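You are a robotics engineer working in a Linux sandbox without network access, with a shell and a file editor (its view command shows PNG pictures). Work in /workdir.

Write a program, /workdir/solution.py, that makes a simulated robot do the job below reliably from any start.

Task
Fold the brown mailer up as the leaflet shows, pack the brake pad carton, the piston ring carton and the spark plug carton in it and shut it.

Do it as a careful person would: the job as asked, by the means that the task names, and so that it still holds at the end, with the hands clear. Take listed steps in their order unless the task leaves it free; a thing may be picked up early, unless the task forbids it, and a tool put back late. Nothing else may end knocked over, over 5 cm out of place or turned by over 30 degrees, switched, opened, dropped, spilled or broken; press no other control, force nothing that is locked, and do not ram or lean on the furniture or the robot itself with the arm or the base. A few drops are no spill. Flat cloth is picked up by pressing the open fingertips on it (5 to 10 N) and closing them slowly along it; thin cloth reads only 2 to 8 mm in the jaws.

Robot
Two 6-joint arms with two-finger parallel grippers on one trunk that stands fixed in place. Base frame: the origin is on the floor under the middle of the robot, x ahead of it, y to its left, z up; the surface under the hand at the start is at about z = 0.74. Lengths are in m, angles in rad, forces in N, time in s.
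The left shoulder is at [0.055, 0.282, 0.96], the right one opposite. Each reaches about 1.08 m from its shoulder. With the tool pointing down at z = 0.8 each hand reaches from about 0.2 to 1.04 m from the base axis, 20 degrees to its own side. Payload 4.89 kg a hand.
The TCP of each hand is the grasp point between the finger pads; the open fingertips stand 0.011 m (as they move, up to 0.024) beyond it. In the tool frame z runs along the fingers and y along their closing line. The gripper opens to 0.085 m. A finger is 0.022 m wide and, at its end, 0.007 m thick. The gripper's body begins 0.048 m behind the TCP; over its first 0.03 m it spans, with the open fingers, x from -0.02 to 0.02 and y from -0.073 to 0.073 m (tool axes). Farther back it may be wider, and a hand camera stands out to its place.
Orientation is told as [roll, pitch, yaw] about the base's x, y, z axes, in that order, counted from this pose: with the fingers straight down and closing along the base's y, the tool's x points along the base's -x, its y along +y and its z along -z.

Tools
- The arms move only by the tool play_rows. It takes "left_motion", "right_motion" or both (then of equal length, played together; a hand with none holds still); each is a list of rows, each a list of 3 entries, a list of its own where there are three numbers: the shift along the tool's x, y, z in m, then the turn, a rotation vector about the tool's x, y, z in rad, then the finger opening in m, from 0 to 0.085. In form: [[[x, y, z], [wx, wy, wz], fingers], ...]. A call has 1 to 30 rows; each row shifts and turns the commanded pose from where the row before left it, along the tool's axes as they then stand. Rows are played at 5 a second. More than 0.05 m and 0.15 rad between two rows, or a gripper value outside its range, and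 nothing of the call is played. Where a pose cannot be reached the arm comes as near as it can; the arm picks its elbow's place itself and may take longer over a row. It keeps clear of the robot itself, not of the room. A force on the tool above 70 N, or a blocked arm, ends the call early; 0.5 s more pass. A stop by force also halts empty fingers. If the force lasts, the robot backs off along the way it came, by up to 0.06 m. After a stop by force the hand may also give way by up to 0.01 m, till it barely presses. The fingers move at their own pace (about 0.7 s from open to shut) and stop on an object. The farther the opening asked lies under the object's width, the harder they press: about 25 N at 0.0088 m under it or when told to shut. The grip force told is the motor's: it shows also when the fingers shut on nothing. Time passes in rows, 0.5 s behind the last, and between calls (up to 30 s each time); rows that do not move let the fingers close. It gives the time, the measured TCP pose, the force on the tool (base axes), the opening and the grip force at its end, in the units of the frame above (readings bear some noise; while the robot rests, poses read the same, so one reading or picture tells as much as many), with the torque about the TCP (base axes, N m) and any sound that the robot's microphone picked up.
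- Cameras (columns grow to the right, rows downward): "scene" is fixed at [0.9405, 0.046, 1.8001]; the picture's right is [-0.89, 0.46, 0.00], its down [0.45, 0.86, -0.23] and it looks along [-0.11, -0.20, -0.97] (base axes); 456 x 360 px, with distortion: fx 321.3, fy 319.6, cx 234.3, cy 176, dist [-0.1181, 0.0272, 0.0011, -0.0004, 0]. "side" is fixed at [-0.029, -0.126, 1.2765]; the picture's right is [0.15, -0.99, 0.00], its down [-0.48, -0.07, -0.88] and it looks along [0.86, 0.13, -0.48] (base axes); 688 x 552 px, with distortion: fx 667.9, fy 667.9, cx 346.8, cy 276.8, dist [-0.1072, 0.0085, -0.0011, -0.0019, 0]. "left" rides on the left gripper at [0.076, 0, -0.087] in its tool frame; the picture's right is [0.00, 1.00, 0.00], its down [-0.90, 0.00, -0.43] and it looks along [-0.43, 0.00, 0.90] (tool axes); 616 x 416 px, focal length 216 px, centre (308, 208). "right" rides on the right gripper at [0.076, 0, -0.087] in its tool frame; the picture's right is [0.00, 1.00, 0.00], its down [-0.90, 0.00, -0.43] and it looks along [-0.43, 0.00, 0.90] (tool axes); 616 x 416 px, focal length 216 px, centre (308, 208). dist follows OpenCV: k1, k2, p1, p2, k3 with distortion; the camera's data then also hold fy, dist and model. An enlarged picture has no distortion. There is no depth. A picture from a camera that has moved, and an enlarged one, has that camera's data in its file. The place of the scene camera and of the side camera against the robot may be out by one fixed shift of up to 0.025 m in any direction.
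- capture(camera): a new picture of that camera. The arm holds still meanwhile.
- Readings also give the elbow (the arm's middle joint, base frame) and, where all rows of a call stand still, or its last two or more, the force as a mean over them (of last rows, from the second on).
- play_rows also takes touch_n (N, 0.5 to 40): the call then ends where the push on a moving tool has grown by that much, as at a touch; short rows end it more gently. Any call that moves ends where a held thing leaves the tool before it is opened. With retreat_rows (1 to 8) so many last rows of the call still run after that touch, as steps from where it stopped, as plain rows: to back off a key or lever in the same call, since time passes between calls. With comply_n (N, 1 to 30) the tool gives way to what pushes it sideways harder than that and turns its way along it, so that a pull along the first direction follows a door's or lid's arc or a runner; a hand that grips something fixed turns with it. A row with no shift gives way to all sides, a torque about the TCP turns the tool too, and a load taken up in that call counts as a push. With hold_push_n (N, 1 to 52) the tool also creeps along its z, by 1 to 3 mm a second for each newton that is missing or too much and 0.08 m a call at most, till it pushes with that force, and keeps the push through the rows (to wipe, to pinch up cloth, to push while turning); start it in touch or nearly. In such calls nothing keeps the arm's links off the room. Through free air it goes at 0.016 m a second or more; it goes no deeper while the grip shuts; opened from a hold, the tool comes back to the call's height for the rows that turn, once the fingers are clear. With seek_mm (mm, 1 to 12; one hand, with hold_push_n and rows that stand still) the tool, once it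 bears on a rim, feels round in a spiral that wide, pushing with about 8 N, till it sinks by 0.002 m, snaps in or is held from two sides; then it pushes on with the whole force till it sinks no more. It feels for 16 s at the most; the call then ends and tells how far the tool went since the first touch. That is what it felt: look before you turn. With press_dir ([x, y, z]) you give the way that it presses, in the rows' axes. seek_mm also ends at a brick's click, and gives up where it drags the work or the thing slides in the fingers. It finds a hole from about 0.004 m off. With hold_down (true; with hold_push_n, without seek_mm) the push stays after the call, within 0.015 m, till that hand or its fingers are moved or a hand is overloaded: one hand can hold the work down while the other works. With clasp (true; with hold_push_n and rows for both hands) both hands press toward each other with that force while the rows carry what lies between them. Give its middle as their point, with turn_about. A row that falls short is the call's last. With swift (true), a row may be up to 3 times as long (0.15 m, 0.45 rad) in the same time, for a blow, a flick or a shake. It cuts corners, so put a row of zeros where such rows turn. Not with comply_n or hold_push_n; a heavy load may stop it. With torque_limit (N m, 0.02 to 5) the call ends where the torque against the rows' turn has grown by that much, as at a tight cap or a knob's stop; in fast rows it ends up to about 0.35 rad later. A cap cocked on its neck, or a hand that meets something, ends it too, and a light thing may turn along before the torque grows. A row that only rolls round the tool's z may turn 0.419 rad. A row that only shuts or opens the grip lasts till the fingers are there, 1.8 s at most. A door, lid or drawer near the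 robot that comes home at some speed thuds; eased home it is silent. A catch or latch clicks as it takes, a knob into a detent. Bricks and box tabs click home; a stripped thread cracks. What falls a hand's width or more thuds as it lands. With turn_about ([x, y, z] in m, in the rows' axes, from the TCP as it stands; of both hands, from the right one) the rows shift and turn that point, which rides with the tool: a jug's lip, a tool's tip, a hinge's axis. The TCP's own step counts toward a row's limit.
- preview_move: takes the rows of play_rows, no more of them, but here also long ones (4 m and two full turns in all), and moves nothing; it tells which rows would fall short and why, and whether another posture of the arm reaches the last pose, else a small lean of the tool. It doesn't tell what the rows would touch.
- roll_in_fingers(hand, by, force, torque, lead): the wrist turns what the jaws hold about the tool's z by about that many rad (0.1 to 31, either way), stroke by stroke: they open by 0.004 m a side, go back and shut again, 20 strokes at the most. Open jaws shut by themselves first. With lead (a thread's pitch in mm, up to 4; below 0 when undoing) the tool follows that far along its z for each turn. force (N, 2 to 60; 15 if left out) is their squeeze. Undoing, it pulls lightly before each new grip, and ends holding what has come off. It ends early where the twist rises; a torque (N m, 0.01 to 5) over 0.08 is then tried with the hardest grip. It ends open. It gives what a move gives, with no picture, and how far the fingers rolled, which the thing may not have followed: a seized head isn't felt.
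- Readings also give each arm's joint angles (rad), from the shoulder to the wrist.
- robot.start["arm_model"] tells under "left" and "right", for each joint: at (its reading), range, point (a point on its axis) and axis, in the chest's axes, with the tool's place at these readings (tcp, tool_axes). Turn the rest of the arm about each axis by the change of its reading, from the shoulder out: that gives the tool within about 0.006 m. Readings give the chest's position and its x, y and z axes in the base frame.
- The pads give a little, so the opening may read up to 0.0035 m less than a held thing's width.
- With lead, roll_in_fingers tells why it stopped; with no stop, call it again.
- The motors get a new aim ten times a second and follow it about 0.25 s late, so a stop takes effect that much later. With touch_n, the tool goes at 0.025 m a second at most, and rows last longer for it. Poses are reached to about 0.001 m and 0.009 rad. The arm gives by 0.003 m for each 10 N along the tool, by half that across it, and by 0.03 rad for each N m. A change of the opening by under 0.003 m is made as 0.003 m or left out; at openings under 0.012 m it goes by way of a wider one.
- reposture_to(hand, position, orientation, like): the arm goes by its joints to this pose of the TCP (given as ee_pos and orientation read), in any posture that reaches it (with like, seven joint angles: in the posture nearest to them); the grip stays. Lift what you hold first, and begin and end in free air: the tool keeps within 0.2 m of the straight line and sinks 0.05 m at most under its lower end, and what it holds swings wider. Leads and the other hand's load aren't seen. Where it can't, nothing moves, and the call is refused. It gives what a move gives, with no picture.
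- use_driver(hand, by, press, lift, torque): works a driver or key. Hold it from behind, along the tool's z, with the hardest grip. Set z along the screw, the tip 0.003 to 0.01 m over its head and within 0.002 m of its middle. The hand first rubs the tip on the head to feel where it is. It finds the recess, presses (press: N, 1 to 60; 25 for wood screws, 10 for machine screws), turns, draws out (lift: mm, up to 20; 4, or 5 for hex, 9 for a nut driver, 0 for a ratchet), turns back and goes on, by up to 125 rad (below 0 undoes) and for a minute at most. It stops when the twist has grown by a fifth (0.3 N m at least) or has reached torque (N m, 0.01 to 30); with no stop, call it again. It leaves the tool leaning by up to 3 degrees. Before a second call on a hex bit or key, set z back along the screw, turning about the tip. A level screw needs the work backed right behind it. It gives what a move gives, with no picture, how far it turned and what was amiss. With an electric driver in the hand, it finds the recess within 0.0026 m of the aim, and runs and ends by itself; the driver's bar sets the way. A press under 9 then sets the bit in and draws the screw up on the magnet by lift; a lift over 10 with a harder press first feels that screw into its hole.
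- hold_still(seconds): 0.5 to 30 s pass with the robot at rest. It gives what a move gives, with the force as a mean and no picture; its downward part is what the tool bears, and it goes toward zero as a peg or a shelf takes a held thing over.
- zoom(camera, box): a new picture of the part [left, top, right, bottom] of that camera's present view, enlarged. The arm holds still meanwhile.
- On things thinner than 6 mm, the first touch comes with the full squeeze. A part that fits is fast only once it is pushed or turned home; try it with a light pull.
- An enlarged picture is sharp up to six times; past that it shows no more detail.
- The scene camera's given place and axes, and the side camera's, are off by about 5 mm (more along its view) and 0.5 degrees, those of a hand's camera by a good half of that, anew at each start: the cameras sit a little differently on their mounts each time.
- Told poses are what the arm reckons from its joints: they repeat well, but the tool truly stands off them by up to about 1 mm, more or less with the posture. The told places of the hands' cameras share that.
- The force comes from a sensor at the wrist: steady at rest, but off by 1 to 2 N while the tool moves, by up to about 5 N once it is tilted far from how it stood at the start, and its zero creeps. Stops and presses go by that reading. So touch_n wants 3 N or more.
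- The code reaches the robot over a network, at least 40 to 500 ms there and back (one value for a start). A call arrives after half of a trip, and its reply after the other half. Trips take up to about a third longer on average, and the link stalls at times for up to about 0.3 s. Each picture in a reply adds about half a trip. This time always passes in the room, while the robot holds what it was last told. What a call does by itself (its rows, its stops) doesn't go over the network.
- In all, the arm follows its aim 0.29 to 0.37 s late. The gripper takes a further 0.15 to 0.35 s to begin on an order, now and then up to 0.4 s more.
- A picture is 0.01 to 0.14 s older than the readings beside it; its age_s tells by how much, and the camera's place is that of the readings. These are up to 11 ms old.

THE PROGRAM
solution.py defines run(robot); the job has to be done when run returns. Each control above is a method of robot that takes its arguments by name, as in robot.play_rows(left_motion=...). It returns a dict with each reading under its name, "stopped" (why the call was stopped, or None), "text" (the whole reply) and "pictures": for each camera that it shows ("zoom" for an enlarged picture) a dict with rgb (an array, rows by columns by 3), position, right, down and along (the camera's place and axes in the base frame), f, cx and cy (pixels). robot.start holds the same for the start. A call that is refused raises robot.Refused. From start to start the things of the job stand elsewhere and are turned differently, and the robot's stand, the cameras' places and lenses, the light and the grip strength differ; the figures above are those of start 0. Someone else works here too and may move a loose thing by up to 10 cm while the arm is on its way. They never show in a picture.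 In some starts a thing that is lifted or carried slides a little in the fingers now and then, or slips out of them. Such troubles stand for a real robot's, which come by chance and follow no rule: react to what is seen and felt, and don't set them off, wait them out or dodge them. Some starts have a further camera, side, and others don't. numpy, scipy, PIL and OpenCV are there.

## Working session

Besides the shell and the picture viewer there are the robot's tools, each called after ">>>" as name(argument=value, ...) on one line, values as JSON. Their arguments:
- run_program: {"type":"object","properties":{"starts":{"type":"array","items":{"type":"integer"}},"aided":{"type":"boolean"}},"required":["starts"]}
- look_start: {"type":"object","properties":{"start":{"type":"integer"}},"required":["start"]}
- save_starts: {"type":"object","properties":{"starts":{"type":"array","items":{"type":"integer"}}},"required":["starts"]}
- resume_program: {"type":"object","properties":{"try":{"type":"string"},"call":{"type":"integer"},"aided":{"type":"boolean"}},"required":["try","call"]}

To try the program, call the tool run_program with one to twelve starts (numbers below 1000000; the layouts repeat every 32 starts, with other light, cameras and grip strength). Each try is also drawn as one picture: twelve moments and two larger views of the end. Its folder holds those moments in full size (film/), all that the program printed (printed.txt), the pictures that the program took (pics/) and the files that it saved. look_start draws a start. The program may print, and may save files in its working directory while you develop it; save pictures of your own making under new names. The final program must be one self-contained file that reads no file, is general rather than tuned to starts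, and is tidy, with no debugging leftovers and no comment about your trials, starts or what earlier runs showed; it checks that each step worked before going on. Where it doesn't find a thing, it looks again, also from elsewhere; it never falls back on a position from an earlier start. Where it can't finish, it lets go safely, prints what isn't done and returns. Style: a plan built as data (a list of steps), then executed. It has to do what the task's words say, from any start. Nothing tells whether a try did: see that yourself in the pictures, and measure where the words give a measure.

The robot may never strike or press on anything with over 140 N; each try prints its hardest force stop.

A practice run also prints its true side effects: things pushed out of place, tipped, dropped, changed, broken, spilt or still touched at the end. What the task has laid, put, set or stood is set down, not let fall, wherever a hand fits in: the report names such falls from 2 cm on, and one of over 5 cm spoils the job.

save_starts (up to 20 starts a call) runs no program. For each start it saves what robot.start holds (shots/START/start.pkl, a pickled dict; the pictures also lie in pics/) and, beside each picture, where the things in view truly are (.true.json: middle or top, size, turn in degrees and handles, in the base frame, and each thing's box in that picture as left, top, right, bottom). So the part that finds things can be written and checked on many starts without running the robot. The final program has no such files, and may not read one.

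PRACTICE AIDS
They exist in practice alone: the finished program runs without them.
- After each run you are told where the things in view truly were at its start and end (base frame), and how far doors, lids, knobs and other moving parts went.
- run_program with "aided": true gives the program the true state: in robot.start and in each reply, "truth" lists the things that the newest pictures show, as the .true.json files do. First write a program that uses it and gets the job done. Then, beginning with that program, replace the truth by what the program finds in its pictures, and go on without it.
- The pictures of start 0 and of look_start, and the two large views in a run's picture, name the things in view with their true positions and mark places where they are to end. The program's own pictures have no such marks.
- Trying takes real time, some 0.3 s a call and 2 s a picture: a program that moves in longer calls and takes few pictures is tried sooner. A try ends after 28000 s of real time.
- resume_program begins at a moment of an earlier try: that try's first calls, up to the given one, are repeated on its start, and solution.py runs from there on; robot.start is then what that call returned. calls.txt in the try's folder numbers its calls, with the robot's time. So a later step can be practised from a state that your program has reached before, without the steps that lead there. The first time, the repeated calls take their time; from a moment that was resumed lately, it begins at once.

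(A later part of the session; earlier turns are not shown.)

```bash
cd /workdir && cat src/c_plan.py
```

```text
# --------------------------------------------------------------------------- poses in the mailer frame

LID_HINGE = np.array([0, 59.7, 54.5])
LID_LENGTH = 114.4


def standby(side):
    return hand_pose((215 * side, 60, 130), -90, (12 * side, 0))


def on_floor(z):
    return hand_pose((-48, 3, z), -90, gap=70)


def on_right_lining(z):
    return hand_pose((180, 0, z), 0, (15, 0), 70, part=(11, 0, 0))


def on_blank(y, z):
    """Spread fingertips that come low from the front, so that the lid can swing over them."""
    return hand_pose((0, y, z), -90, (0, -38 if y < -50 else -58), 85, part=(11, 0, 0))


def under_lid(angle):
    x, radius, azimuth, *lean = blend([(22, -107, 125, 180, -52, 0), (45, -107, 120, 165, -55, 8),
                                       (65, -100, 110, 135, -55, 22), (85, -75, 100, 105, -52, 18),
                                       (110, -60, 90, 90, -45, 5), (125, -35, 70, 90, -32, 5),
                                       (140, 0, 50, 90, -10, 10)], angle)
    return hand_pose((x, 59 + radius * cos(angle), radius * sin(angle)), azimuth, lean, part=(-11, 0, 0))


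def against_lid(angle, way):
    """The left fingertips on the raised lid, to tip it toward the front (way 1) or the back (way -1)."""
    y, z = place((59, HALF_CARD, angle), (110, -way * HALF_CARD))
    return pushing((-65, y, z), np.array([0, -way, 0]), 180, (-20, 45 * way))


def under_front_wall(angle):
    y, z = place((59, HALF_CARD, angle), (43, -HALF_CARD))
    return hand_pose((55, -y, z), -90, (0, -45), part=(-11, 0, 0))


def behind_ear(side, wall, slope, angle, spare=0):
    """At an ear, bent by `angle`, of the front or back wall that stands at `slope`."""
    end = 1 if wall == "back" else -1
    x, inward = place((95, 0, angle), (40, -12 - spare))
    y, z = place((59, HALF_CARD, slope), (24, inward))
    outward, back = blend([(0, 28, 5), (60, 32, -15), (100, 25, -28), (150, 16, -30)], angle) \
        if wall == "back" else (10, 0.6 * (slope - 90))
    return hand_pose((x * side, y * end, z), 90 - 90 * side, (outward * side, back))


def on_front_wall(angle, gap=0):
    return hand_pose((55, -59 - 14 * cos(angle), HALF_CARD + 14 * sin(angle)), 0, (0, angle - 90), gap)


def at_side(side, x, z, lean=50, gap=0):
    """Coming from one side, with the inner fingertip at a point."""
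    return hand_pose((x * side, 0, z), -90, (lean * side, 0), gap, part=(0, side * gap / 2, 0))


def beside_blank(side, z):
    return at_side(side, 240, z, lean=42)


def under_side_wall(side, angle):
    return at_side(side, *place((98.3, HALF_CARD, angle), (96, -8)))


def on_lining(side, angle, radius, lean, gap):
    return at_side(side, *place((98.3, 54.5, angle), (3, radius)), lean, gap)


def astride(side, x, z, gap=0):
    return hand_pose((x * side, 0, z), -90, gap=gap)


def on_left_wall(z):
    return hand_pose((-103, -10, z), 180, (-25, 0), 50)


def tipped(angle):
    """The direction that lies tipped by an angle from straight up toward the front."""
    return np.array([0, -sin(angle), cos(angle)])


def on_tuck(side, lid=0, tuck=0, gap=0, out=14):
    point = LID_HINGE + (40 * side, 0, 0) + LID_LENGTH * tipped(lid) + out * tipped(lid + tuck)
    return hand_pose(point, 90 - 90 * side, (0, -lid - tuck), gap)


def behind_wing(side, angle, spare=0):
    x, forward = place((87, 0, angle), (30, -HALF_CARD - spare))
    outward, back = blend([(0, 15, 15), (90, 30, -12), (175, 22, -32)], angle)
    direction = np.array([-side * sin(angle), -cos(angle), 0])
    return pushing(LID_HINGE + (x * side, -forward, 72), direction, 90 - 90 * side, (outward * side, back))


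def on_lid(lid, inset, lean, gap):
    """The rear fingertip on the lid's outside, `inset` from the tuck flap's crease."""
    point = LID_HINGE + (LID_LENGTH - inset) * tipped(lid) - HALF_CARD * tipped(lid + 90)
    return hand_pose(point + gap / 2 * tipped(90 - lean), 0, (0, lean), gap)


def on_lid_and_tuck(lid, tuck, gap):
    """The rear fingertip on the lid and the front one on the tuck flap."""
    crease = LID_HINGE + LID_LENGTH * tipped(lid)
    point = crease + 30 * tipped(lid + tuck) - HALF_CARD * tipped(lid + tuck + 90)
    slant = lid + np.degrees(np.arcsin(((point - crease) @ tipped(lid + 90) + HALF_CARD) / gap))
    return hand_pose(point - gap / 2 * tipped(slant), 0, (0, 90 - slant), gap)


# --------------------------------------------------------------------------- planning

EDGE_DISTANCE = 73
BALANCE = (0, 50, 0)
MARGIN = 15

# The ground that the hands pass low over while they fold the mailer.
WORK_AREA = np.array([point for point in product(range(-345, 346, 10), range(-80, 261, 10))
                      if abs(point[1]) <= 20 or abs(point[0]) <= 165])

Grasp = namedtuple("Grasp", "carton side turn lean tilt opening depth")


def blank_holds():
    """Ways to hold the flat blank between two fingertips that stand in opposite notches of its outline.

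    A notch is a fingertip's place and turn, and the way out. A fingertip's flat side pushes card well,
    while its corner tends to ride up on it, so the square notches come first.
    """
    back, front, tuck, wing = (163.8, 64, 0, 12), (163.8, -64, 0, -12), (93.5, 233.2, 0, 35), (120.5, 121.7, 20, 20)
    for pair, leans, mirror in product(((back, front), (tuck, front), (wing, wing), (wing, tuck), (wing, front)),
                                       ((0, 0), (0, 18), (18, 0)), (1, -1)):
        notches = [(x * way, y, *(90 + (angle - 90) * way for angle in angles))
                   for (x, y, *angles), way in zip(pair, (-mirror, mirror))]
        for order, azimuths in product((notches, notches[::-1]), product((0, 180), repeat=2)):
            yield dict(zip(HANDS, zip(order, azimuths, leans)))


def in_notch(hold, side, spot, out=0, z=0):
    (x, y, turn, outward), azimuth, lean = hold[side]
    pose = hand_pose((3 * sin(lean) - 11, 0, z), azimuth, (-lean, 0), part=(-11 * cos(azimuth), 0, 0))
    return place_pose(compose(spot, (x + out * cos(outward), y + out * sin(outward), turn)), pose)


HOLDS = list(blank_holds())
ENTRY = 26
HELD_BLANK = np.vstack([BLANK, *{tuple(in_notch(hold, LEFT, np.zeros(3), ENTRY + 4)[:2].round()) for hold in HOLDS}])


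def on_carton(grasp, spot, lift=0, gap=None):
    """The pose that holds a carton `lift` above a spot, or stands there with another gap."""
    lowest = 3 + 11 * sin(grasp.lean) + (grasp.opening / 2 + 6.5) * sin(abs(grasp.tilt))
    z = max(grasp.carton.height - grasp.depth, lowest) + lift
    pose = hand_pose((0, 0, z), 0, (grasp.lean, grasp.tilt), gap or grasp.carton.width)
    return place_pose(compose(spot, (0, 0, grasp.turn)), pose)


def arm_spheres(side, pose):
    """Spheres (x, y, z, radius) around hand and arm at a base-frame pose, and the reach to spare."""
    axes, base, half = tool_axes(pose), ARM_BASE[side], pose[6] / 2
    wrist = pose[:3] - (242 + tip_offset(pose[6])) * axes[:, 2]
    swing = heading(wrist - base) - side * np.degrees(np.arcsin(134 / max(np.hypot(*(wrist - base)[:2]), 134)))
    ahead, outward = np.array([cos(swing), sin(swing), 0]), side * np.array([sin(swing), -cos(swing), 0])
    link = side * np.cross(outward, axes[:, 2])
    link /= np.linalg.norm(link)
    joint = wrist - 100 * link + 134 * outward
    stretch = np.linalg.norm(joint - base)
    rise = heading([(joint - base) @ ahead, (joint - base)[2]]) \
        + np.degrees(np.arccos(min((425 ** 2 + stretch ** 2 - 392 ** 2) / (850 * stretch), 1)))
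    elbow = base + 425 * (ahead * cos(rise) + (0, 0, sin(rise)))
    twist = np.degrees(np.arccos(np.clip(-link @ axes[:, 0], -1, 1)))
    platform = np.hypot(max(joint[0] - 160, 0), max(joint[2] - 800, 0)) - 66
    column = np.linalg.norm(np.maximum(joint - base, (-np.inf, -np.inf, 0))) - 150

    hand = np.array([(x, way * (half + 5.5), -back, 7) for x, way, back in product((-4, 4), (-1, 1), (7, 18, 30))]
                    + [(0, way * y, -back, size) for way in (-1, 1) for y, back, size in ((half + 17, 50, 15), (42, 86, 22))]
                    + [(80, 0, -122, 22), (-40, 0, -125, 18), (0, 0, -150, 40)])
    hand[:, :3] = hand[:, :3] @ axes.T + pose[:3]
    forearm = [wrist, wrist - 100 * link, joint - 60 * outward, joint + 58 * outward, *np.linspace(joint, elbow, 7)]
    upper_arm = [elbow - 70 * outward, *(np.linspace(elbow, base, 5) - 145 * outward)]
    spheres = np.vstack([hand, [(*point, 42) for point in forearm], [(*point, 60) for point in upper_arm]])
    return spheres, min(817 - stretch, column, platform, 3 * (175 - twist))


class Site:
    """What is known to stand on the table, and what the arms can do among it."""

    def __init__(self, hands):
        self.hands = hands
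        self.leaflet = self.mailer = self.work = None
        self.folds, self.cartons = {}, {}

    def clearance(self, points):
        """How far points are from the leaflet and from the wall behind the table."""
        x, y, z = points[:, :3].T
        left, right, front = self.leaflet
        return np.minimum(np.max([left - x, x - right, front + z / 4 - y], axis=0), TABLE[1] + 20 - y)

    def arm(self, side, pose):
        """An arm's spheres at a pose, and its room to spare against its limits and the fixed things."""
        spheres, reach = arm_spheres(side, self.hands.to_base(pose))
        spheres = place(inverse(self.hands.table), spheres) - (0, 0, self.hands.table_height, 0)
        return spheres, min(reach, (self.clearance(spheres) - spheres[:, 3]).min()) - MARGIN

    def raised(self):
        return self.folds.get("back", 0) > 20

    def in_box(self, spot):
        return self.raised() and (np.abs(place(inverse(self.mailer), spot[:2])) < (90, 58)).all()

    def ground(self, carton, spot):
        """The height of what a carton at a spot lies on: the table, the box's floor or another carton."""
        below = [other.height for other, at in self.cartons.items() if other != carton
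                 and (2 * np.abs(place(inverse(at), spot[:2])) < (other.length, other.width)).all()]
        return 2 * HALF_CARD * self.in_box(spot) + sum(below)

    def outline(self, carton):
        return place(self.cartons[carton], rim_points(carton_shape(carton)))

    def work_spot(self):
        """Where to fold: square to the table, with the front wall over its edge, in reach of both arms."""
        hardest = ((LEFT, under_lid(22)), (LEFT, under_lid(85)), (LEFT, beside_blank(LEFT, 10)), (LEFT, on_tuck(LEFT)),
                   (RIGHT, beside_blank(RIGHT, 70)), (RIGHT, shifted(behind_wing(RIGHT, 0, 15), x=30)), (RIGHT, standby(RIGHT)),
                   (RIGHT, on_blank(-EDGE_DISTANCE - 28, -11)), (RIGHT, on_blank(-18, 0)),
                   (RIGHT, shifted(behind_ear(RIGHT, "back", 81, 0, 45), x=25, z=45)))

        def merit(spot):
            room = min(self.arm(side, place_pose(spot, pose))[1] for side, pose in hardest)
            return min(room, 20) - abs(spot[0] - place(self.mailer, BALANCE)[0]) / 100

        return max((np.array([x, EDGE_DISTANCE, 0.0]) for x in range(240, TABLE[0] - 240, 5)), key=merit)

    def at_work(self):
        return (np.abs(compose(inverse(self.work), self.mailer)) < (12, 5, 2)).all()

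    def swept(self, route):
        """The ground that the blank passes over on a route, and that the work then needs."""
        return np.concatenate([place(spot, HELD_BLANK) for spot in route] + [place(self.work, WORK_AREA)])

    def in_the_way(self, route):
        swept = self.swept(route)
        return [carton for carton in self.cartons if cdist(self.outline(carton)[::3, :2], swept).min() < 22]

    def routes(self):
        """Chains of spots that lead the blank to the work spot: straight there, or turning it on the way.

        The fingers have play in the notches, so each chain overshoots sideways and ends with a straight push.
        """
        start, goal = compose(self.mailer, BALANCE), compose(self.work, BALANCE)
        end = [goal + (np.clip(goal[0] - start[0], -8, 8), 30, 0), goal]
        turning = [start[:2], *product(goal[0] + np.arange(-120, 81, 40), (150, 190, 230))]
        for stops in [(start, *end)] + [(start, np.r_[at, start[2]], np.r_[at, 0], *end) for at in turning]:
            legs = [np.linspace(a, b, int(np.abs((b - a) / (20, 20, 6)).max() + 1.9))[1:] for a, b in zip(stops, stops[1:])]
            yield [compose(middle, inverse(BALANCE)) for middle in np.vstack([start, *legs])]

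    def effort(self, route):
        room = [self.clearance(np.c_[place(spot, BLANK), np.zeros(len(BLANK))]).min() for spot in route]
        return len(route) + 25 * len(self.in_the_way(route)) + 20 * max(0, min(room[0], 2 * MARGIN) - min(room))

    def strokes(self, route):
        """Splits a route into holds and the spots that each leads through. Empty if the arms can't follow it."""
        @cache
        def finger(side, grip, index):
            pose, entry = (in_notch({side: grip}, side, route[index], out, 50) for out in (0, ENTRY))
            spheres, room = self.arm(side, pose)
            return pose[:2], spheres, min(room, self.arm(side, entry)[1], *(np.minimum(pose, entry)[:2] - 2))

        def possible(hold, index):
            (left_tip, left, left_room), (right_tip, right, right_room) = (finger(*each, index) for each in hold.items())
            crossed = (right_tip - left_tip) @ (cos(-30), sin(-30)) < 60
            return min(left_room, right_room) > 0 and not crossed \
                and (cdist(left[:, :3], right[:, :3]) - left[:, 3:] - right[:, 3]).min() > 3 * MARGIN

        strokes, first = [], 0
        while first < len(route) - 1:
            ends = [next((k for k in range(first, len(route)) if not possible(hold, k)), len(route)) for hold in HOLDS]
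            if max(ends) < first + 2:
                return []
            strokes.append((HOLDS[np.argmax(ends)], route[first:max(ends)]))
            first = max(ends) - 1
        return strokes

    def way_to_work(self):
        """The easiest route that the arms can follow, and its first stroke."""
        for route in sorted(self.routes(), key=self.effort):
            for stroke in self.strokes(route):
                return route, stroke
        raise Trouble("there is no room to slide the mailer")

    def side_of(self, spot):
        return RIGHT if spot[0] > self.work[0] else LEFT

    def berth(self, carton):
        """A carton's x in the box. The brake pad carton goes to the side that it is brought from."""
        if carton == PISTON:
            return -50 * self.side_of(self.cartons[BRAKE])
        piston = place(inverse(self.mailer), self.cartons[PISTON][:2])[0]
        if carton == BRAKE:
            return -52 * np.sign(piston)
        return (piston + place(inverse(self.mailer), self.cartons[BRAKE][:2])[0]) / 2 - np.sign(piston)

    def grasp(self, carton, depth):
        """The best way to take a carton by its long sides."""
        spot = self.cartons[carton]
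        side = self.side_of(spot)
        others = np.concatenate([place(self.mailer, rim_points(mailer_shape(self.folds))) - (0, 0, 8)]
                                + [self.outline(other) for other in self.cartons if other != carton])
        now = self.hands.unwound(side, self.hands.base_pose(side))[3]

        def merit(grasp):
            pose = on_carton(grasp, spot, gap=grasp.opening)
            spheres, room = self.arm(side, pose)
            free = (cdist(spheres[:, :3], others) - spheres[:, 3:]).min()
            twist = abs(self.hands.unwound(side, self.hands.to_base(pose))[3] - now)
            return 10 * min(room, 0) + 6 * min(free, 4) + grasp.opening - grasp.lean - 5 * abs(grasp.tilt) - twist / 20

        turns = range(0, 360, 90 if carton.length == carton.width else 180)
        return max((Grasp(carton, side, turn, lean, tilt, carton.width + spare, depth)
                    for turn, lean, tilt, spare in product(turns, (8, 16, 24, 32), (0, -8, 8), (24, 12))), key=merit)

    def parking(self, grasp, start, route):
        """The nearest free spot for a carton, out of the way of a route."""
        swept = self.swept(route)[::2]
        others = [spot[:2] for spot in self.cartons.values()]

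        def merit(spot):
            room = min(self.arm(grasp.side, on_carton(grasp, spot))[1], cdist([spot[:2]], swept).min() - 80,
                       self.clearance(np.array([[*spot[:2], 0]]))[0] - 80,
                       *(np.linalg.norm(other - spot[:2]) - 115 for other in others))
            return 20 * min(room, 0) - np.linalg.norm(spot[:2] - start)

        spots = [np.array([x, y, -90.0]) for x, y in product(*(range(55, size - 50, 25) for size in TABLE))]
        return max((spot for spot in spots if self.side_of(spot) == grasp.side), key=merit)
```

```bash
cd /workdir && sed -n 1,420p src/d_job.py
```

```text
# --------------------------------------------------------------------------- the job

def camera_pose(point, azimuth, lean=(0, 0)):
    return hand_pose(point, azimuth, lean, part=(76, 0, -111))


TRIES = 4
UPRIGHT = 88
LOOKOUTS = (
    {LEFT: camera_pose((230, 70, 440), 90, (0, -33)), RIGHT: camera_pose((600, 50, 420), 90, (0, -33))},
    {LEFT: camera_pose((100, 280, 400), 180, (-10, 0)), RIGHT: camera_pose((640, 60, 400), -90, (-15, -10))},
)


class Job:
    """The steps of the work. Each begins and ends with the hands clear of the mailer."""

    def __init__(self, robot):
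        self.robot = robot
        self.hands = Hands(robot)
        self.site = Site(self.hands)
        self.mounts = {side: np.zeros(6) for side in HANDS}

    # Looking

    def views(self, *sides):
        return [View(self.robot.capture(camera=HANDS[side])["pictures"][HANDS[side]], self.hands, self.mounts[side])
                for side in sides or HANDS]

    def views_from(self, poses):
        self.hands.frame = np.zeros(3)
        self.hands.move_both({side: [pose] for side, pose in poses.items()})
        return self.views()

    def views_of_blank(self):
        x, y, _ = place(self.site.mailer, BALANCE)
        return self.views_from({LEFT: camera_pose((x - 200, min(y, 300), 300), 180, (-10, 0)),
                                RIGHT: camera_pose((min(x + 130, 620), max(y - 170, 20), 300), -60)})

    def see_mailer(self, views, bent=()):
        """Finds the mailer anew, and measures the creases that should have been bent to the given angles."""
        site, bent = self.site, dict(bent)

        def measured(spot):
            folds = {**site.folds, **bent}
            for name, angle in bent.items():
                low, high = sorted((site.folds.get(name, 0), angle))
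                seen = measure_fold(views, spot, folds, name, np.arange(low - 9, high + 12, 3))
                folds[name] = 90 if name.endswith("wall") and abs(seen - 90) < 9 else seen
            return folds

        def fitted(spot, folds):
            return match(views, "card", mailer_shape, spot, folds, [name for name in ("front", "back", "lid") if name in folds])

        guesses = [follow_mailer(views, site.mailer, folds) for folds in (measured(site.mailer), {**site.folds, **bent})]
        spot = fitted(*max(guesses, key=lambda guess: guess.support)[:2]).spot
        fit = fitted(spot, measured(spot))
        if fit.support < 30:
            raise Trouble("the mailer can't be made out")
        site.mailer, site.folds = fit.spot, fit.folds
        self.hands.frame = site.mailer
        return fit.support

    def see_cartons(self, views, cartons=CARTONS):
        """Notes where the views show cartons, and returns those that they don't show."""
        spots = {carton: find_carton(views, carton, partial(self.site.ground, carton)) for carton in cartons}
        self.site.cartons.update({carton: spot for carton, spot in spots.items() if spot is not None})
        return [carton for carton, spot in spots.items() if spot is None]

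    def see_blank(self):
        views = self.views_of_blank()
        self.see_mailer(views)
        self.see_cartons(views)

    def search(self):
        """Looks from one place after another for the cartons whose spots aren't known."""
        lost = [carton for carton in CARTONS if carton not in self.site.cartons]
        looks = [partial(self.views_from, poses) for poses in LOOKOUTS]
        if self.site.raised():
            looks = [partial(self.view_of_inside, LEFT), self.stand_by, *looks]
        for look in looks:
            lost = lost and self.see_cartons(look(), lost)
        if lost:
            raise Trouble(f"the {lost[0].name} is not in sight")

    def survey(self):
        hands, site = self.hands, self.site
        hands.table = np.zeros(3)
        hands.table = find_table(View(self.robot.capture(camera="scene")["pictures"]["scene"], hands, np.zeros(6)))
        views = self.views_from(LOOKOUTS[0])
        site.mailer = find_blank(views)
        views += self.views_of_blank()
        spot = match(views, "card", mailer_shape, site.mailer, calibrate=True).spot
        corner = find_corner(views)
        hands.table, site.mailer = compose(hands.table, corner), compose(inverse(corner), spot)
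        site.leaflet = find_leaflet(views)
        site.work = site.work_spot()
        self.see_cartons(views)
        self.search()

    def stand_by(self):
        """Takes both hands to the mailer's sides and returns their views."""
        hands = self.hands
        hands.frame = self.site.mailer
        paths = {}
        for side in HANDS:
            pose = hands.pose(side)
            raised = at_height(pose, max(pose[2], 95))
            paths[side] = [raised, shifted(raised, x=side * max(0, 215 - side * pose[0])), standby(side), None]
        hands.move_both(paths)
        hands.settle(*HANDS)
        return self.views()

    def view_of_inside(self, side):
        above = hand_pose((0, -10, 100), -90, (0, -8), 60)
        outside = abs(self.hands.pose(side)[0]) > 100
        self.hands.move(side, *([shifted(above, x=215 * side)] if outside else []), above, None)
        return self.views(side)

    # Cartons

    def here(self, spot):
        """A table-frame spot in the frame that the hands now move in."""
        return compose(inverse(self.hands.frame), spot)

    def past_lid(self, side, pose):
        """The pose from which a hand can reach another without meeting the raised lid."""
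        return shifted(pose, x=side * max(0, 235 - side * pose[0])) if self.site.raised() else pose

    def lift_over(self, spot):
        return 75 if self.site.raised() and abs(spot[0]) < 170 and abs(spot[1]) < 130 else 42

    def holding(self, grasp, spot, lift=0, gap=None):
        """The pose on a carton above a table-frame spot, in the frame that the hands now move in."""
        return on_carton(grasp, self.here(spot), self.site.ground(grasp.carton, spot) + lift, gap)

    def check_grip(self, grasp):
        if abs(self.hands.gap(grasp.side) - grasp.carton.width) > 6:
            raise Trouble(f"the {grasp.carton.name} is not between the fingers")

    def pick_up(self, carton, depth):
        hands, site = self.hands, self.site
        for look in range(5):
            grasp, spot = site.grasp(carton, depth), site.cartons.pop(carton)
            side, lift = grasp.side, self.lift_over(self.here(spot))
            over = self.holding(grasp, spot, lift + 10, grasp.opening)
            off = hands.pose(side) - over
            if look and np.linalg.norm(off[:3]) < 10 and abs(wrap(off[3])) < 10:
                break
            hands.move(side, *([self.past_lid(side, over)] if look == 0 else []), over, None)
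            hands.settle(side)
            near = [other for other, at in site.cartons.items()
                    if np.linalg.norm((at - spot)[:2]) < 160 and site.in_box(at) == site.in_box(spot)]
            if carton in self.see_cartons(self.views(side), [carton, *near]):
                raise Trouble(f"the {carton.name} is no longer where it was")
        else:
            raise Trouble(f"the {carton.name} can't be made out well")
        hands.move(side, self.holding(grasp, spot, depth + 6, grasp.opening))
        if hands.move(side, self.holding(grasp, spot, 0, grasp.opening), touch_n=8):
            raise Trouble(f"a finger met something beside the {carton.name}")
        hands.squeeze[side] = 10
        hands.move(side, self.holding(grasp, spot), None, None)
        self.check_grip(grasp)
        hands.move(side, self.holding(grasp, spot, lift), step=15)
        return grasp._replace(turn=0, tilt=0, depth=carton.height - on_carton(grasp, spot)[2])

    def set_down(self, grasp, spot, lowest=0):
        hands, side, carton, down = self.hands, grasp.side, grasp.carton, self.holding(grasp, spot, -0.5)
        self.check_grip(grasp)
        hands.move(side, at_height(down, max(down[2], lowest)), touch_n=5)
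        pose = with_gap(hands.pose(side), carton.width + 4)
        hands.squeeze[side] = 0
        hands.move(side, pose, None, None)
        hands.move(side, at_height(pose, max(pose[2], 30)), at_height(pose, 85), step=20)
        self.site.cartons[carton] = spot

    def park(self, carton, route):
        self.hands.frame = np.zeros(3)
        grasp = self.pick_up(carton, 17)
        spot = self.site.parking(grasp, self.hands.pose(grasp.side)[:2], route)
        self.hands.move(grasp.side, self.holding(grasp, spot, self.lift_over(spot)), self.holding(grasp, spot, 20), step=30)
        self.set_down(grasp, spot)

    # The flat blank

    def slide(self, hold, spots):
        """Sets two fingertips on the table in notches of the blank and leads it through spots."""
        hands, site = self.hands, self.site
        hands.frame = np.zeros(3)
        hands.move_both({side: [in_notch(hold, side, spots[0], ENTRY, z) for z in (70, 50)] for side in HANDS})
        self.see_mailer(self.views())
        if np.abs(compose(inverse(spots[0]), site.mailer)).max() > 8:
            return
        hands.frame, spots = np.zeros(3), [site.mailer, *spots[1:]]
        hands.move_both({side: [in_notch(hold, side, spots[0], ENTRY, 28)] for side in HANDS})
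        for side in HANDS:
            hands.move(side, in_notch(hold, side, spots[0], ENTRY, 5), in_notch(hold, side, spots[0], ENTRY, -8), touch_n=4)
        heights = [(hands.pose(side, measured=True) - in_notch(hold, side, spots[0]))[2] for side in HANDS]
        if np.ptp(heights) > 2.2:
            raise Trouble("a fingertip did not come down on the table")
        z = np.mean(heights) + 0.4
        hands.move_both({side: [in_notch(hold, side, spots[0], out, z) for out in (ENTRY, 0)] + [None] for side in HANDS}, step=7)
        hands.move_both({side: [in_notch(hold, side, spot, 0, z) for spot in spots] + [None] for side in HANDS}, step=11)
        hands.move_both({side: [in_notch(hold, side, spots[-1], 5, z), None, in_notch(hold, side, spots[-1], 5, 55)]
                         for side in HANDS})
        site.mailer = spots[-1]

    def bring_to_edge(self):
        site = self.site
        for _ in range(12):
            self.search()
            route, stroke = ([site.mailer], None) if site.at_work() else site.way_to_work()
            cartons = site.in_the_way(route)
            if cartons:
                self.park(cartons[0], route)
            elif stroke:
                self.slide(*stroke)
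            else:
                return
            self.see_blank()
        raise Trouble("the mailer does not come to lie at the table's edge")

    # Walls

    def raise_back_wall(self):
        """Pressing the overhang down lifts the lid's end, so that a finger gets under it."""
        if not (self.site.at_work() or self.site.raised()):
            self.bring_to_edge()
            self.see_mailer(self.stand_by())
        hands, overhang = self.hands, -self.site.mailer[1] - 28
        hands.move_both({LEFT: [shifted(under_lid(22), x=-40, z=30), shifted(under_lid(22), x=-36)],
                         RIGHT: [on_blank(overhang, 50), on_blank(overhang, 6)]})
        hands.move(RIGHT, on_blank(overhang, -11), None, step=3)
        hands.move(LEFT, under_lid(22), step=15)
        hands.move(RIGHT, on_blank(overhang, -1), step=2)
        hands.move(RIGHT, on_blank(overhang, 25), on_blank(-18, 25), on_blank(-18, 12), on_blank(-18, 5), step=20)
        hands.hold_down(RIGHT, 22)
        hands.move(LEFT, *map(under_lid, (33, 45, 55, 65, 75, 85)), None, step=15)
        hands.move(LEFT, *map(under_lid, (97, 110, 125)), None, step=15)
        hands.move(LEFT, *map(under_lid, (110, 97, 85, 75, 65, 55)), shifted(under_lid(50), x=-80, z=20), step=25)
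        hands.ease_off(RIGHT)

    def crease_back_wall(self):
        """Folded almost flat onto the floor, the wall springs back no farther than upright."""
        hands = self.hands
        hands.move_both({LEFT: [shifted(under_lid(45), x=-70, z=10), under_lid(45)],
                         RIGHT: [on_right_lining(50), on_right_lining(6)]})
        hands.hold_down(RIGHT, 25)
        hands.move(LEFT, *map(under_lid, (55, 65, 75, 85, 97, 110, 125, 140)), None, step=20)
        hands.move(LEFT, shifted(under_lid(140), 0, -8, -22), *[None] * 20, step=6)
        hands.move(LEFT, *map(under_lid, (140, 125, 110, 97, 85, 75)), shifted(under_lid(70), x=-80, z=20), step=25)
        hands.ease_off(RIGHT)

    def hold_floor(self):
        self.hands.move(LEFT, shifted(on_floor(115), -140, -35), shifted(on_floor(80), y=-35), shifted(on_floor(30), y=-20),
                        on_floor(5))
        self.hands.hold_down(LEFT, 25)

    def raise_front_wall(self):
        hands, below = self.hands, shifted(under_front_wall(0), y=2, z=-8)
        self.hold_floor()
        hands.move(RIGHT, shifted(below, 60, -35, 60), shifted(below, y=-30), None, below)
        hands.move(RIGHT, *map(under_front_wall, (0, 15, 30, 45)), None, step=8)
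        hands.move(RIGHT, *map(under_front_wall, (60, 75, 90, 105, 120, 130, 143)), None, None, step=12)
        hands.move(RIGHT, *map(under_front_wall, (120, 100, 80, 60)), shifted(under_front_wall(60), 0, -30, 50), step=25)
        hands.move(RIGHT, shifted(standby(RIGHT), y=-110))
        hands.ease_off(LEFT)

    def sweep_ears(self, side, front_slope):
        hands = self.hands
        back, front = partial(behind_ear, side, "back", 81), partial(behind_ear, side, "front", front_slope)
        sweep = (*range(0, 136, 15), 172)
        hands.move(side, shifted(back(0, 45), x=25 * side, z=45), shifted(back(0, 45), x=-8 * side), None)
        hands.move(side, *map(back, sweep), None, step=20)
        hands.move(side, *map(back, (135, 110, 85)), shifted(back(70), z=50), shifted(front(0, 16), z=65), front(0, 16))
        hands.move(side, *map(front, sweep), None)
        hands.move(side, *map(front, (135, 115)), shifted(front(100), z=55))

    def fold_right_ears(self):
        self.hold_floor()
        self.sweep_ears(RIGHT, self.site.folds["front"])
        self.hands.ease_off(LEFT)

    def fold_left_ears(self):
        self.take_front_wall()
        self.sweep_ears(LEFT, 72)
        self.leave_front_wall()

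    def pinch(self, side, pose, what):
        self.hands.move(side, pose, None, None, None)
        if not 0.8 < self.hands.gap(side) < 16:
            raise Trouble(f"the fingers missed the {what}")

    def take_front_wall(self):
        slope = self.site.folds["front"]
        ready = on_front_wall(slope, 50)
        self.hands.move(RIGHT, shifted(ready, 100, -28, 95), shifted(ready, y=-28, z=70), shifted(ready, y=-3))
        self.pinch(RIGHT, on_front_wall(72), "front wall")

    def leave_front_wall(self):
        pose = with_gap(self.hands.pose(RIGHT), 40)
        self.hands.move(RIGHT, pose, None, None)
        self.hands.move(RIGHT, shifted(pose, *-75 * tool_axes(pose)[:, 2]))

    def take_left_wall(self):
        self.hands.move(LEFT, shifted(astride(LEFT, 190, 120, 36), y=-10), astride(LEFT, 95, 80, 36), astride(LEFT, 95, 16, 36))
        self.pinch(LEFT, astride(LEFT, 95, 16), "left wall")

    def get_under_side(self, side):
        """The hand that holds the box tips it, and the other slips a finger under the raised side wall."""
        hands = self.hands
        level = hands.pose(-side)
        tilted = turned(level, (0, -8 * side, 0), np.array([-99 * side, 0, 0]))
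        hands.move_both({side: [beside_blank(side, 70), beside_blank(side, 10)], -side: [None, tilted]})
        hands.move(side, at_side(side, 210, 10), at_side(side, 194, 10), None, step=16)
        hands.move_both({side: [under_side_wall(side, 20), under_side_wall(side, 32), None], -side: [None, level]}, step=10)

    def roll_over(self, side):
        """Raises a side wall and turns its lining over the ears. The fingers end astride the wall."""
        hands, lining = self.hands, partial(on_lining, side)
        hands.move(side, *(under_side_wall(side, angle) for angle in (45, 60, 75, 88)), None, step=15)
        hands.move(side, lining(-8, 40, 50, 55), lining(10, 40, 46, 55), lining(35, 41, 42, 55), lining(55, 44, 38, 57),
                   None, step=10)
        hands.move(side, lining(80, 47, 34, 60), lining(95, 49, 28, 58), lining(110, 49, 22, 53), lining(125, 49, 12, 45),
                   astride(side, 81, 20, 38), astride(side, 85, 12, 30), None, step=10)

    def pinch_lining(self, side):
        """Squeezes the lining against its wall, which brings the tabs to their slots."""
        hands = self.hands
        for _ in range(3):
            hands.move(side, astride(side, 89, 10, 22), astride(side, 92.5, 10, 15), astride(side, 95, 11), None, None, step=10)
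            closed = hands.gap(side) < 12
            hands.move(side, astride(side, 95 if closed else 88, 11, 30), None, None)
            if closed:
                break
        hands.move(side, astride(side, 95, 72, 30), None)

    def seat_tabs(self, side):
        hands, clicks = self.hands, self.hands.clicks
        hands.move(side, astride(side, 91, 70), None, None)
        for z in (46, 40):
            hands.move(side, astride(side, 91, 60))
            hands.move(side, astride(side, 91, z), None, step=4)
            seated = hands.clicks > clicks or hands.pose(side, measured=True)[2] < 55
            hands.move(side, astride(side, 91, 70))
            if seated:
                self.site.folds.update({f"{HANDS[side]} {part}": 90 for part in ("front ear", "back ear", "rim", "lining")})
                return
        raise Trouble(f"the {HANDS[side]} wall's tabs did not click home")

    def set_back_wall(self):
        hands, slope = self.hands, self.site.folds["back"]
        way = 1 if slope < UPRIGHT else -1
        ready = against_lid(slope - 10 * way, way)
        hands.move(LEFT, shifted(ready, x=-130), ready, None)
        hands.settle(LEFT)
        hands.move(LEFT, against_lid(UPRIGHT + 1.5 * way, way), None, None, step=6)
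        hands.move(LEFT, ready, shifted(ready, x=-150), standby(LEFT))

    def lock_wall(self, side):
        """The other hand holds the box. The lining only fits between upright front and back walls."""
        hands = self.hands
        if side == LEFT:
            self.take_front_wall()
            self.set_back_wall()
            hands.move(RIGHT, on_front_wall(UPRIGHT))
        else:
            self.take_left_wall()
        if self.site.folds.get(f"{HANDS[side]} wall", 0) < 75:
            self.get_under_side(side)
            self.roll_over(side)
        else:
            hands.move(side, *(astride(side, x, z, 40) for x, z in ((190, 120), (85, 80), (85, 12))), step=25)
        self.pinch_lining(side)
        if side == RIGHT:
            hands.move(LEFT, with_gap(hands.pose(LEFT), 30), None)
        self.seat_tabs(side)
        if side == LEFT:
            self.leave_front_wall()

    # Packing

    def find_inside(self, carton, side):
        """Looks into the box, and returns a carton's spot in it with the turn counted from its proper one."""
        site, views = self.site, self.view_of_inside(side)
        self.see_mailer(views)
        if carton in self.see_cartons(views, [each for each, spot in site.cartons.items() if site.in_box(spot)]):
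            del site.cartons[carton]
            raise Trouble(f"the {carton.name} is not in the box")
        x, y, yaw = self.here(site.cartons[carton])
        period = 90 if carton.length == carton.width else 180
        return x, y, (yaw + 90 + period / 2) % period - period / 2

    def carry_in(self, carton, depth, berth):
        """Sets a carton down as near to its berth as the fingers and the left forearm have room."""
        hands = self.hands
        inside = self.site.in_box(self.site.cartons[carton])
        grasp = self.pick_up(carton, depth)
        side = grasp.side
        spot = np.array([np.clip(berth, -28, -22 if (side, carton) == (LEFT, PISTON) else 28), 3, -90])
        gate = on_carton(grasp, (235 * side, -5, -90), max(50, self.lift_over(hands.pose(side))))
        way_in = [] if inside else [self.past_lid(side, hands.pose(side)), gate, on_carton(grasp, (165 * side, -5, -90), 72)]
        hands.move(side, *way_in, on_carton(grasp, spot, 72), None, on_carton(grasp, spot, 40), step=30)
        self.set_down(grasp, compose(self.site.mailer, spot), BRAKE.height - 2 if carton == SPARK else 0)
        return side

    def push(self, side, carton, start, x):
        """Slides a carton along the box to x with a fingertip."""
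        hands, way, z = self.hands, np.sign(x - start[0]), carton.height - 2

        def finger(middle, z, spare=7):
            return hand_pose((middle - way * (carton.width / 2 + 6.5 + spare), start[1], z), -90, (0, -8))

        hands.move(side, finger(start[0], 70), None, None, finger(start[0], 35))
        if hands.move(side, finger(start[0], z), touch_n=6):
            raise Trouble(f"there is no room for a finger beside the {carton.name}")
        hands.move(side, finger(x, z, 0), None, None, finger(x, z + 5, 2), None, step=6)
        hands.move(side, finger(x, 85))

    def pack(self, carton, depth):
```

```bash
cd /workdir && sed -n 420,600p src/d_job.py
```

```text
    def pack(self, carton, depth):
        site = self.site
        if len(site.cartons) < len(CARTONS):
            self.search()
            self.see_mailer(self.stand_by())
        berth = site.berth(carton)
        side = LEFT if site.in_box(site.cartons[carton]) else self.carry_in(carton, depth, berth)
        for attempt in range(5):
            x, y, turn = self.find_inside(carton, side)
            short = (berth - x) * np.sign(berth)
            astray = abs(short) > (12 if carton == SPARK else abs(berth) + 33)
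            if astray or abs(turn) > 15 or abs(y - 3) > 54 - carton.length / 2:
                self.see_mailer(self.stand_by())
                side = self.carry_in(carton, depth, berth)
            elif carton != SPARK and short > 2.5 + attempt / 2:
                self.push(side, carton, (x, y), berth)
            else:
                return
        raise Trouble(f"the {carton.name} does not come to lie in its place")

    # The lid

    def take_tuck(self, side):
        self.hands.move(side, hand_pose((190 * side, 20, 245), 90 - 90 * side, gap=60),
                        on_tuck(side, gap=60, out=76), on_tuck(side, gap=60))
        self.pinch(side, on_tuck(side), "lid")

    def fold_wing(self, side):
        hands, wing = self.hands, partial(behind_wing, side)
        self.take_tuck(-side)
        hands.move(side, shifted(wing(0, 15), x=30 * side), wing(0, 15))
        hands.move(side, *map(wing, (*range(0, 161, 20), 175)), None, None)
        hands.move(side, wing(150), wing(120), wing(90, 10), shifted(wing(90), x=50 * side, z=20))
        hands.move(-side, on_tuck(-side, gap=50), None, None, on_tuck(-side, gap=50, out=76))

    def hold_left_wall(self):
        self.hands.move(LEFT, shifted(on_left_wall(90), x=-40), on_left_wall(58))
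        self.hands.hold_down(LEFT, 20)

    def fold_tuck(self):
        hands = self.hands
        self.hold_left_wall()
        self.take_tuck(RIGHT)
        for lid, tuck in ((-3, 25), (-6, 50), (-9, 75), (-12, 108)):
            hands.move(RIGHT, on_tuck(RIGHT, lid, tuck), None)
        hands.move(RIGHT, on_tuck(RIGHT, -5, 75), on_tuck(RIGHT, 0, 52))
        hands.move(RIGHT, on_tuck(RIGHT, 0, 52, 60), None, None, on_tuck(RIGHT, 0, 52, 60, out=80))
        hands.ease_off(LEFT)

    def shut(self):
        """One finger brings the lid down while the other bends the tuck flap in behind the front wall."""
        hands, slope = self.hands, self.site.folds.get("lid", 0)
        self.hold_left_wall()
        if slope < 65:
            ready = on_lid(-5, 12, 10, 85)
            hands.move(RIGHT, shifted(ready, 190, 0, 85), shifted(ready, z=70), ready, None)
            hands.move(RIGHT, on_lid(20, 18, 25, 85), on_lid(42, 25, 32, 85), None, on_lid(45, 55, 32, 85), None, step=15)
            for lid, tuck, gap in ((47, 55, 74), (49, 75, 68), (51, 95, 59), (54, 116, 51), (63, 116, 51), (72, 112, 51)):
                hands.move(RIGHT, on_lid_and_tuck(lid, tuck, gap), None, step=10)
        else:
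            hands.move(RIGHT, on_lid(slope - 30, 45, 0, 51), on_lid(slope - 10, 45, 0, 51))
        hands.move(RIGHT, *(on_lid(lid, inset, 0, 51) for lid, inset in ((76, 45), (78, 25), (85, 25), (94, 25))), touch_n=9)
        height = hands.pose(RIGHT, measured=True)[2]
        hands.move(RIGHT, at_height(hands.pose(RIGHT), 125), step=15)
        hands.ease_off(LEFT)
        if height > 56:
            raise Trouble("the lid does not go all the way down")
        self.site.folds["tuck"] = 90

    # Carrying out steps

    def release(self, side):
        """Frees what a hand holds. A carton is set down first."""
        hands = self.hands
        gripping = hands.gap(side) > hands.opening[side] - hands.squeeze[side] + 1.5
        if gripping and hands.squeeze[side]:
            with suppress(Trouble):
                hands.move(side, at_height(hands.pose(side), 0), touch_n=5)
        hands.squeeze[side] = 0
        if gripping:
            hands.move(side, with_gap(hands.pose(side), min(hands.gap(side) + 10, 85)), None, None)

    def draw_back(self, side):
        """Takes a low hand back the way that it points or, where it can't go there, up."""
        hands, pose = self.hands, self.hands.pose(side)
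        if pose[2] < 200:
            try:
                hands.move(side, shifted(pose, *-70 * tool_axes(pose)[:, 2]), step=20)
            except Trouble:
                hands.move(side, at_height(hands.pose(side), pose[2] + 70), step=20)

    def let_go(self):
        hands = self.hands
        for side in sorted(HANDS, key=lambda side: side == hands.holding_down):
            hands.settle(side)
            for action in (self.release, self.draw_back):
                with suppress(Trouble):
                    action(side)
        hands.holding_down = None

    def check(self, step):
        """Looks at the mailer, and returns the step's creases that are not as they should be."""
        if step.action is Job.survey:
            return []
        if self.site.raised() or self.site.at_work():
            self.see_mailer(self.stand_by(), {name: np.mean(span) for name, span in step.folds.items()})
        else:
            self.see_blank()
        return [name for name, (low, high) in step.folds.items() if not low <= self.site.folds.get(name, 0) <= high]

    def perform(self, step):
        """Tries a step until it has worked. Returns None then, or else the last trouble."""
        trouble = None
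        for _ in range(TRIES):
            try:
                if trouble:
                    self.let_go()
                    self.check(step)
                step.action(self, *step.arguments)
                for name in self.check(step):
                    raise Trouble(f"the {name} panel does not stand as it should")
                return None
            except (Trouble, self.robot.Refused) as error:
                trouble = error
        return trouble


# A step's `folds` are the ranges that creases have to be seen in when it is done.
Step = namedtuple("Step", "title action arguments folds")

PLAN = [
    Step("find the things", Job.survey, (), {}),
    Step("slide the mailer to the table's edge", Job.bring_to_edge, (), {}),
    Step("raise the back wall", Job.raise_back_wall, (), {"back": (48, 72)}),
    Step("crease the back wall", Job.crease_back_wall, (), {"back": (87, 100)}),
    Step("raise the front wall", Job.raise_front_wall, (), {"front": (55, 85)}),
    Step("fold in the right ears", Job.fold_right_ears, (),
         {"back": (60, 100), "front": (40, 80), "right back ear": (75, 100), "right front ear": (75, 100)}),
    Step("fold in the left ears", Job.fold_left_ears, (),
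         {"front": (55, 85), "left back ear": (75, 100), "left front ear": (75, 100)}),
    Step("roll the left wall over and lock it", Job.lock_wall, (LEFT,),
         {"back": (80, 96), "front": (78, 98), "left wall": (80, 100)}),
    Step("roll the right wall over and lock it", Job.lock_wall, (RIGHT,), {"right wall": (80, 100)}),
    Step("pack the piston ring carton", Job.pack, (PISTON, 14), {}),
    Step("pack the brake pad carton", Job.pack, (BRAKE, 17), {}),
    Step("pack the spark plug carton", Job.pack, (SPARK, 10), {}),
    Step("fold the lid's right wing", Job.fold_wing, (RIGHT,), {"right wing": (70, 110)}),
    Step("fold the lid's left wing", Job.fold_wing, (LEFT,), {"left wing": (70, 110)}),
    Step("fold the tuck flap", Job.fold_tuck, (), {"tuck": (35, 70)}),
    Step("shut the lid", Job.shut, (), {"lid": (78, 104)}),
]


def run(robot):
    job = Job(robot)
    for number, step in enumerate(PLAN):
        trouble = job.perform(step)
        if trouble:
            with suppress(robot.Refused):
                job.let_go()
            print(f"Stopped: {trouble}.")
            print("Not done: " + "; ".join(step.title for step in PLAN[number:]) + ".")
            return
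    print("The mailer is folded, packed and shut.")
```

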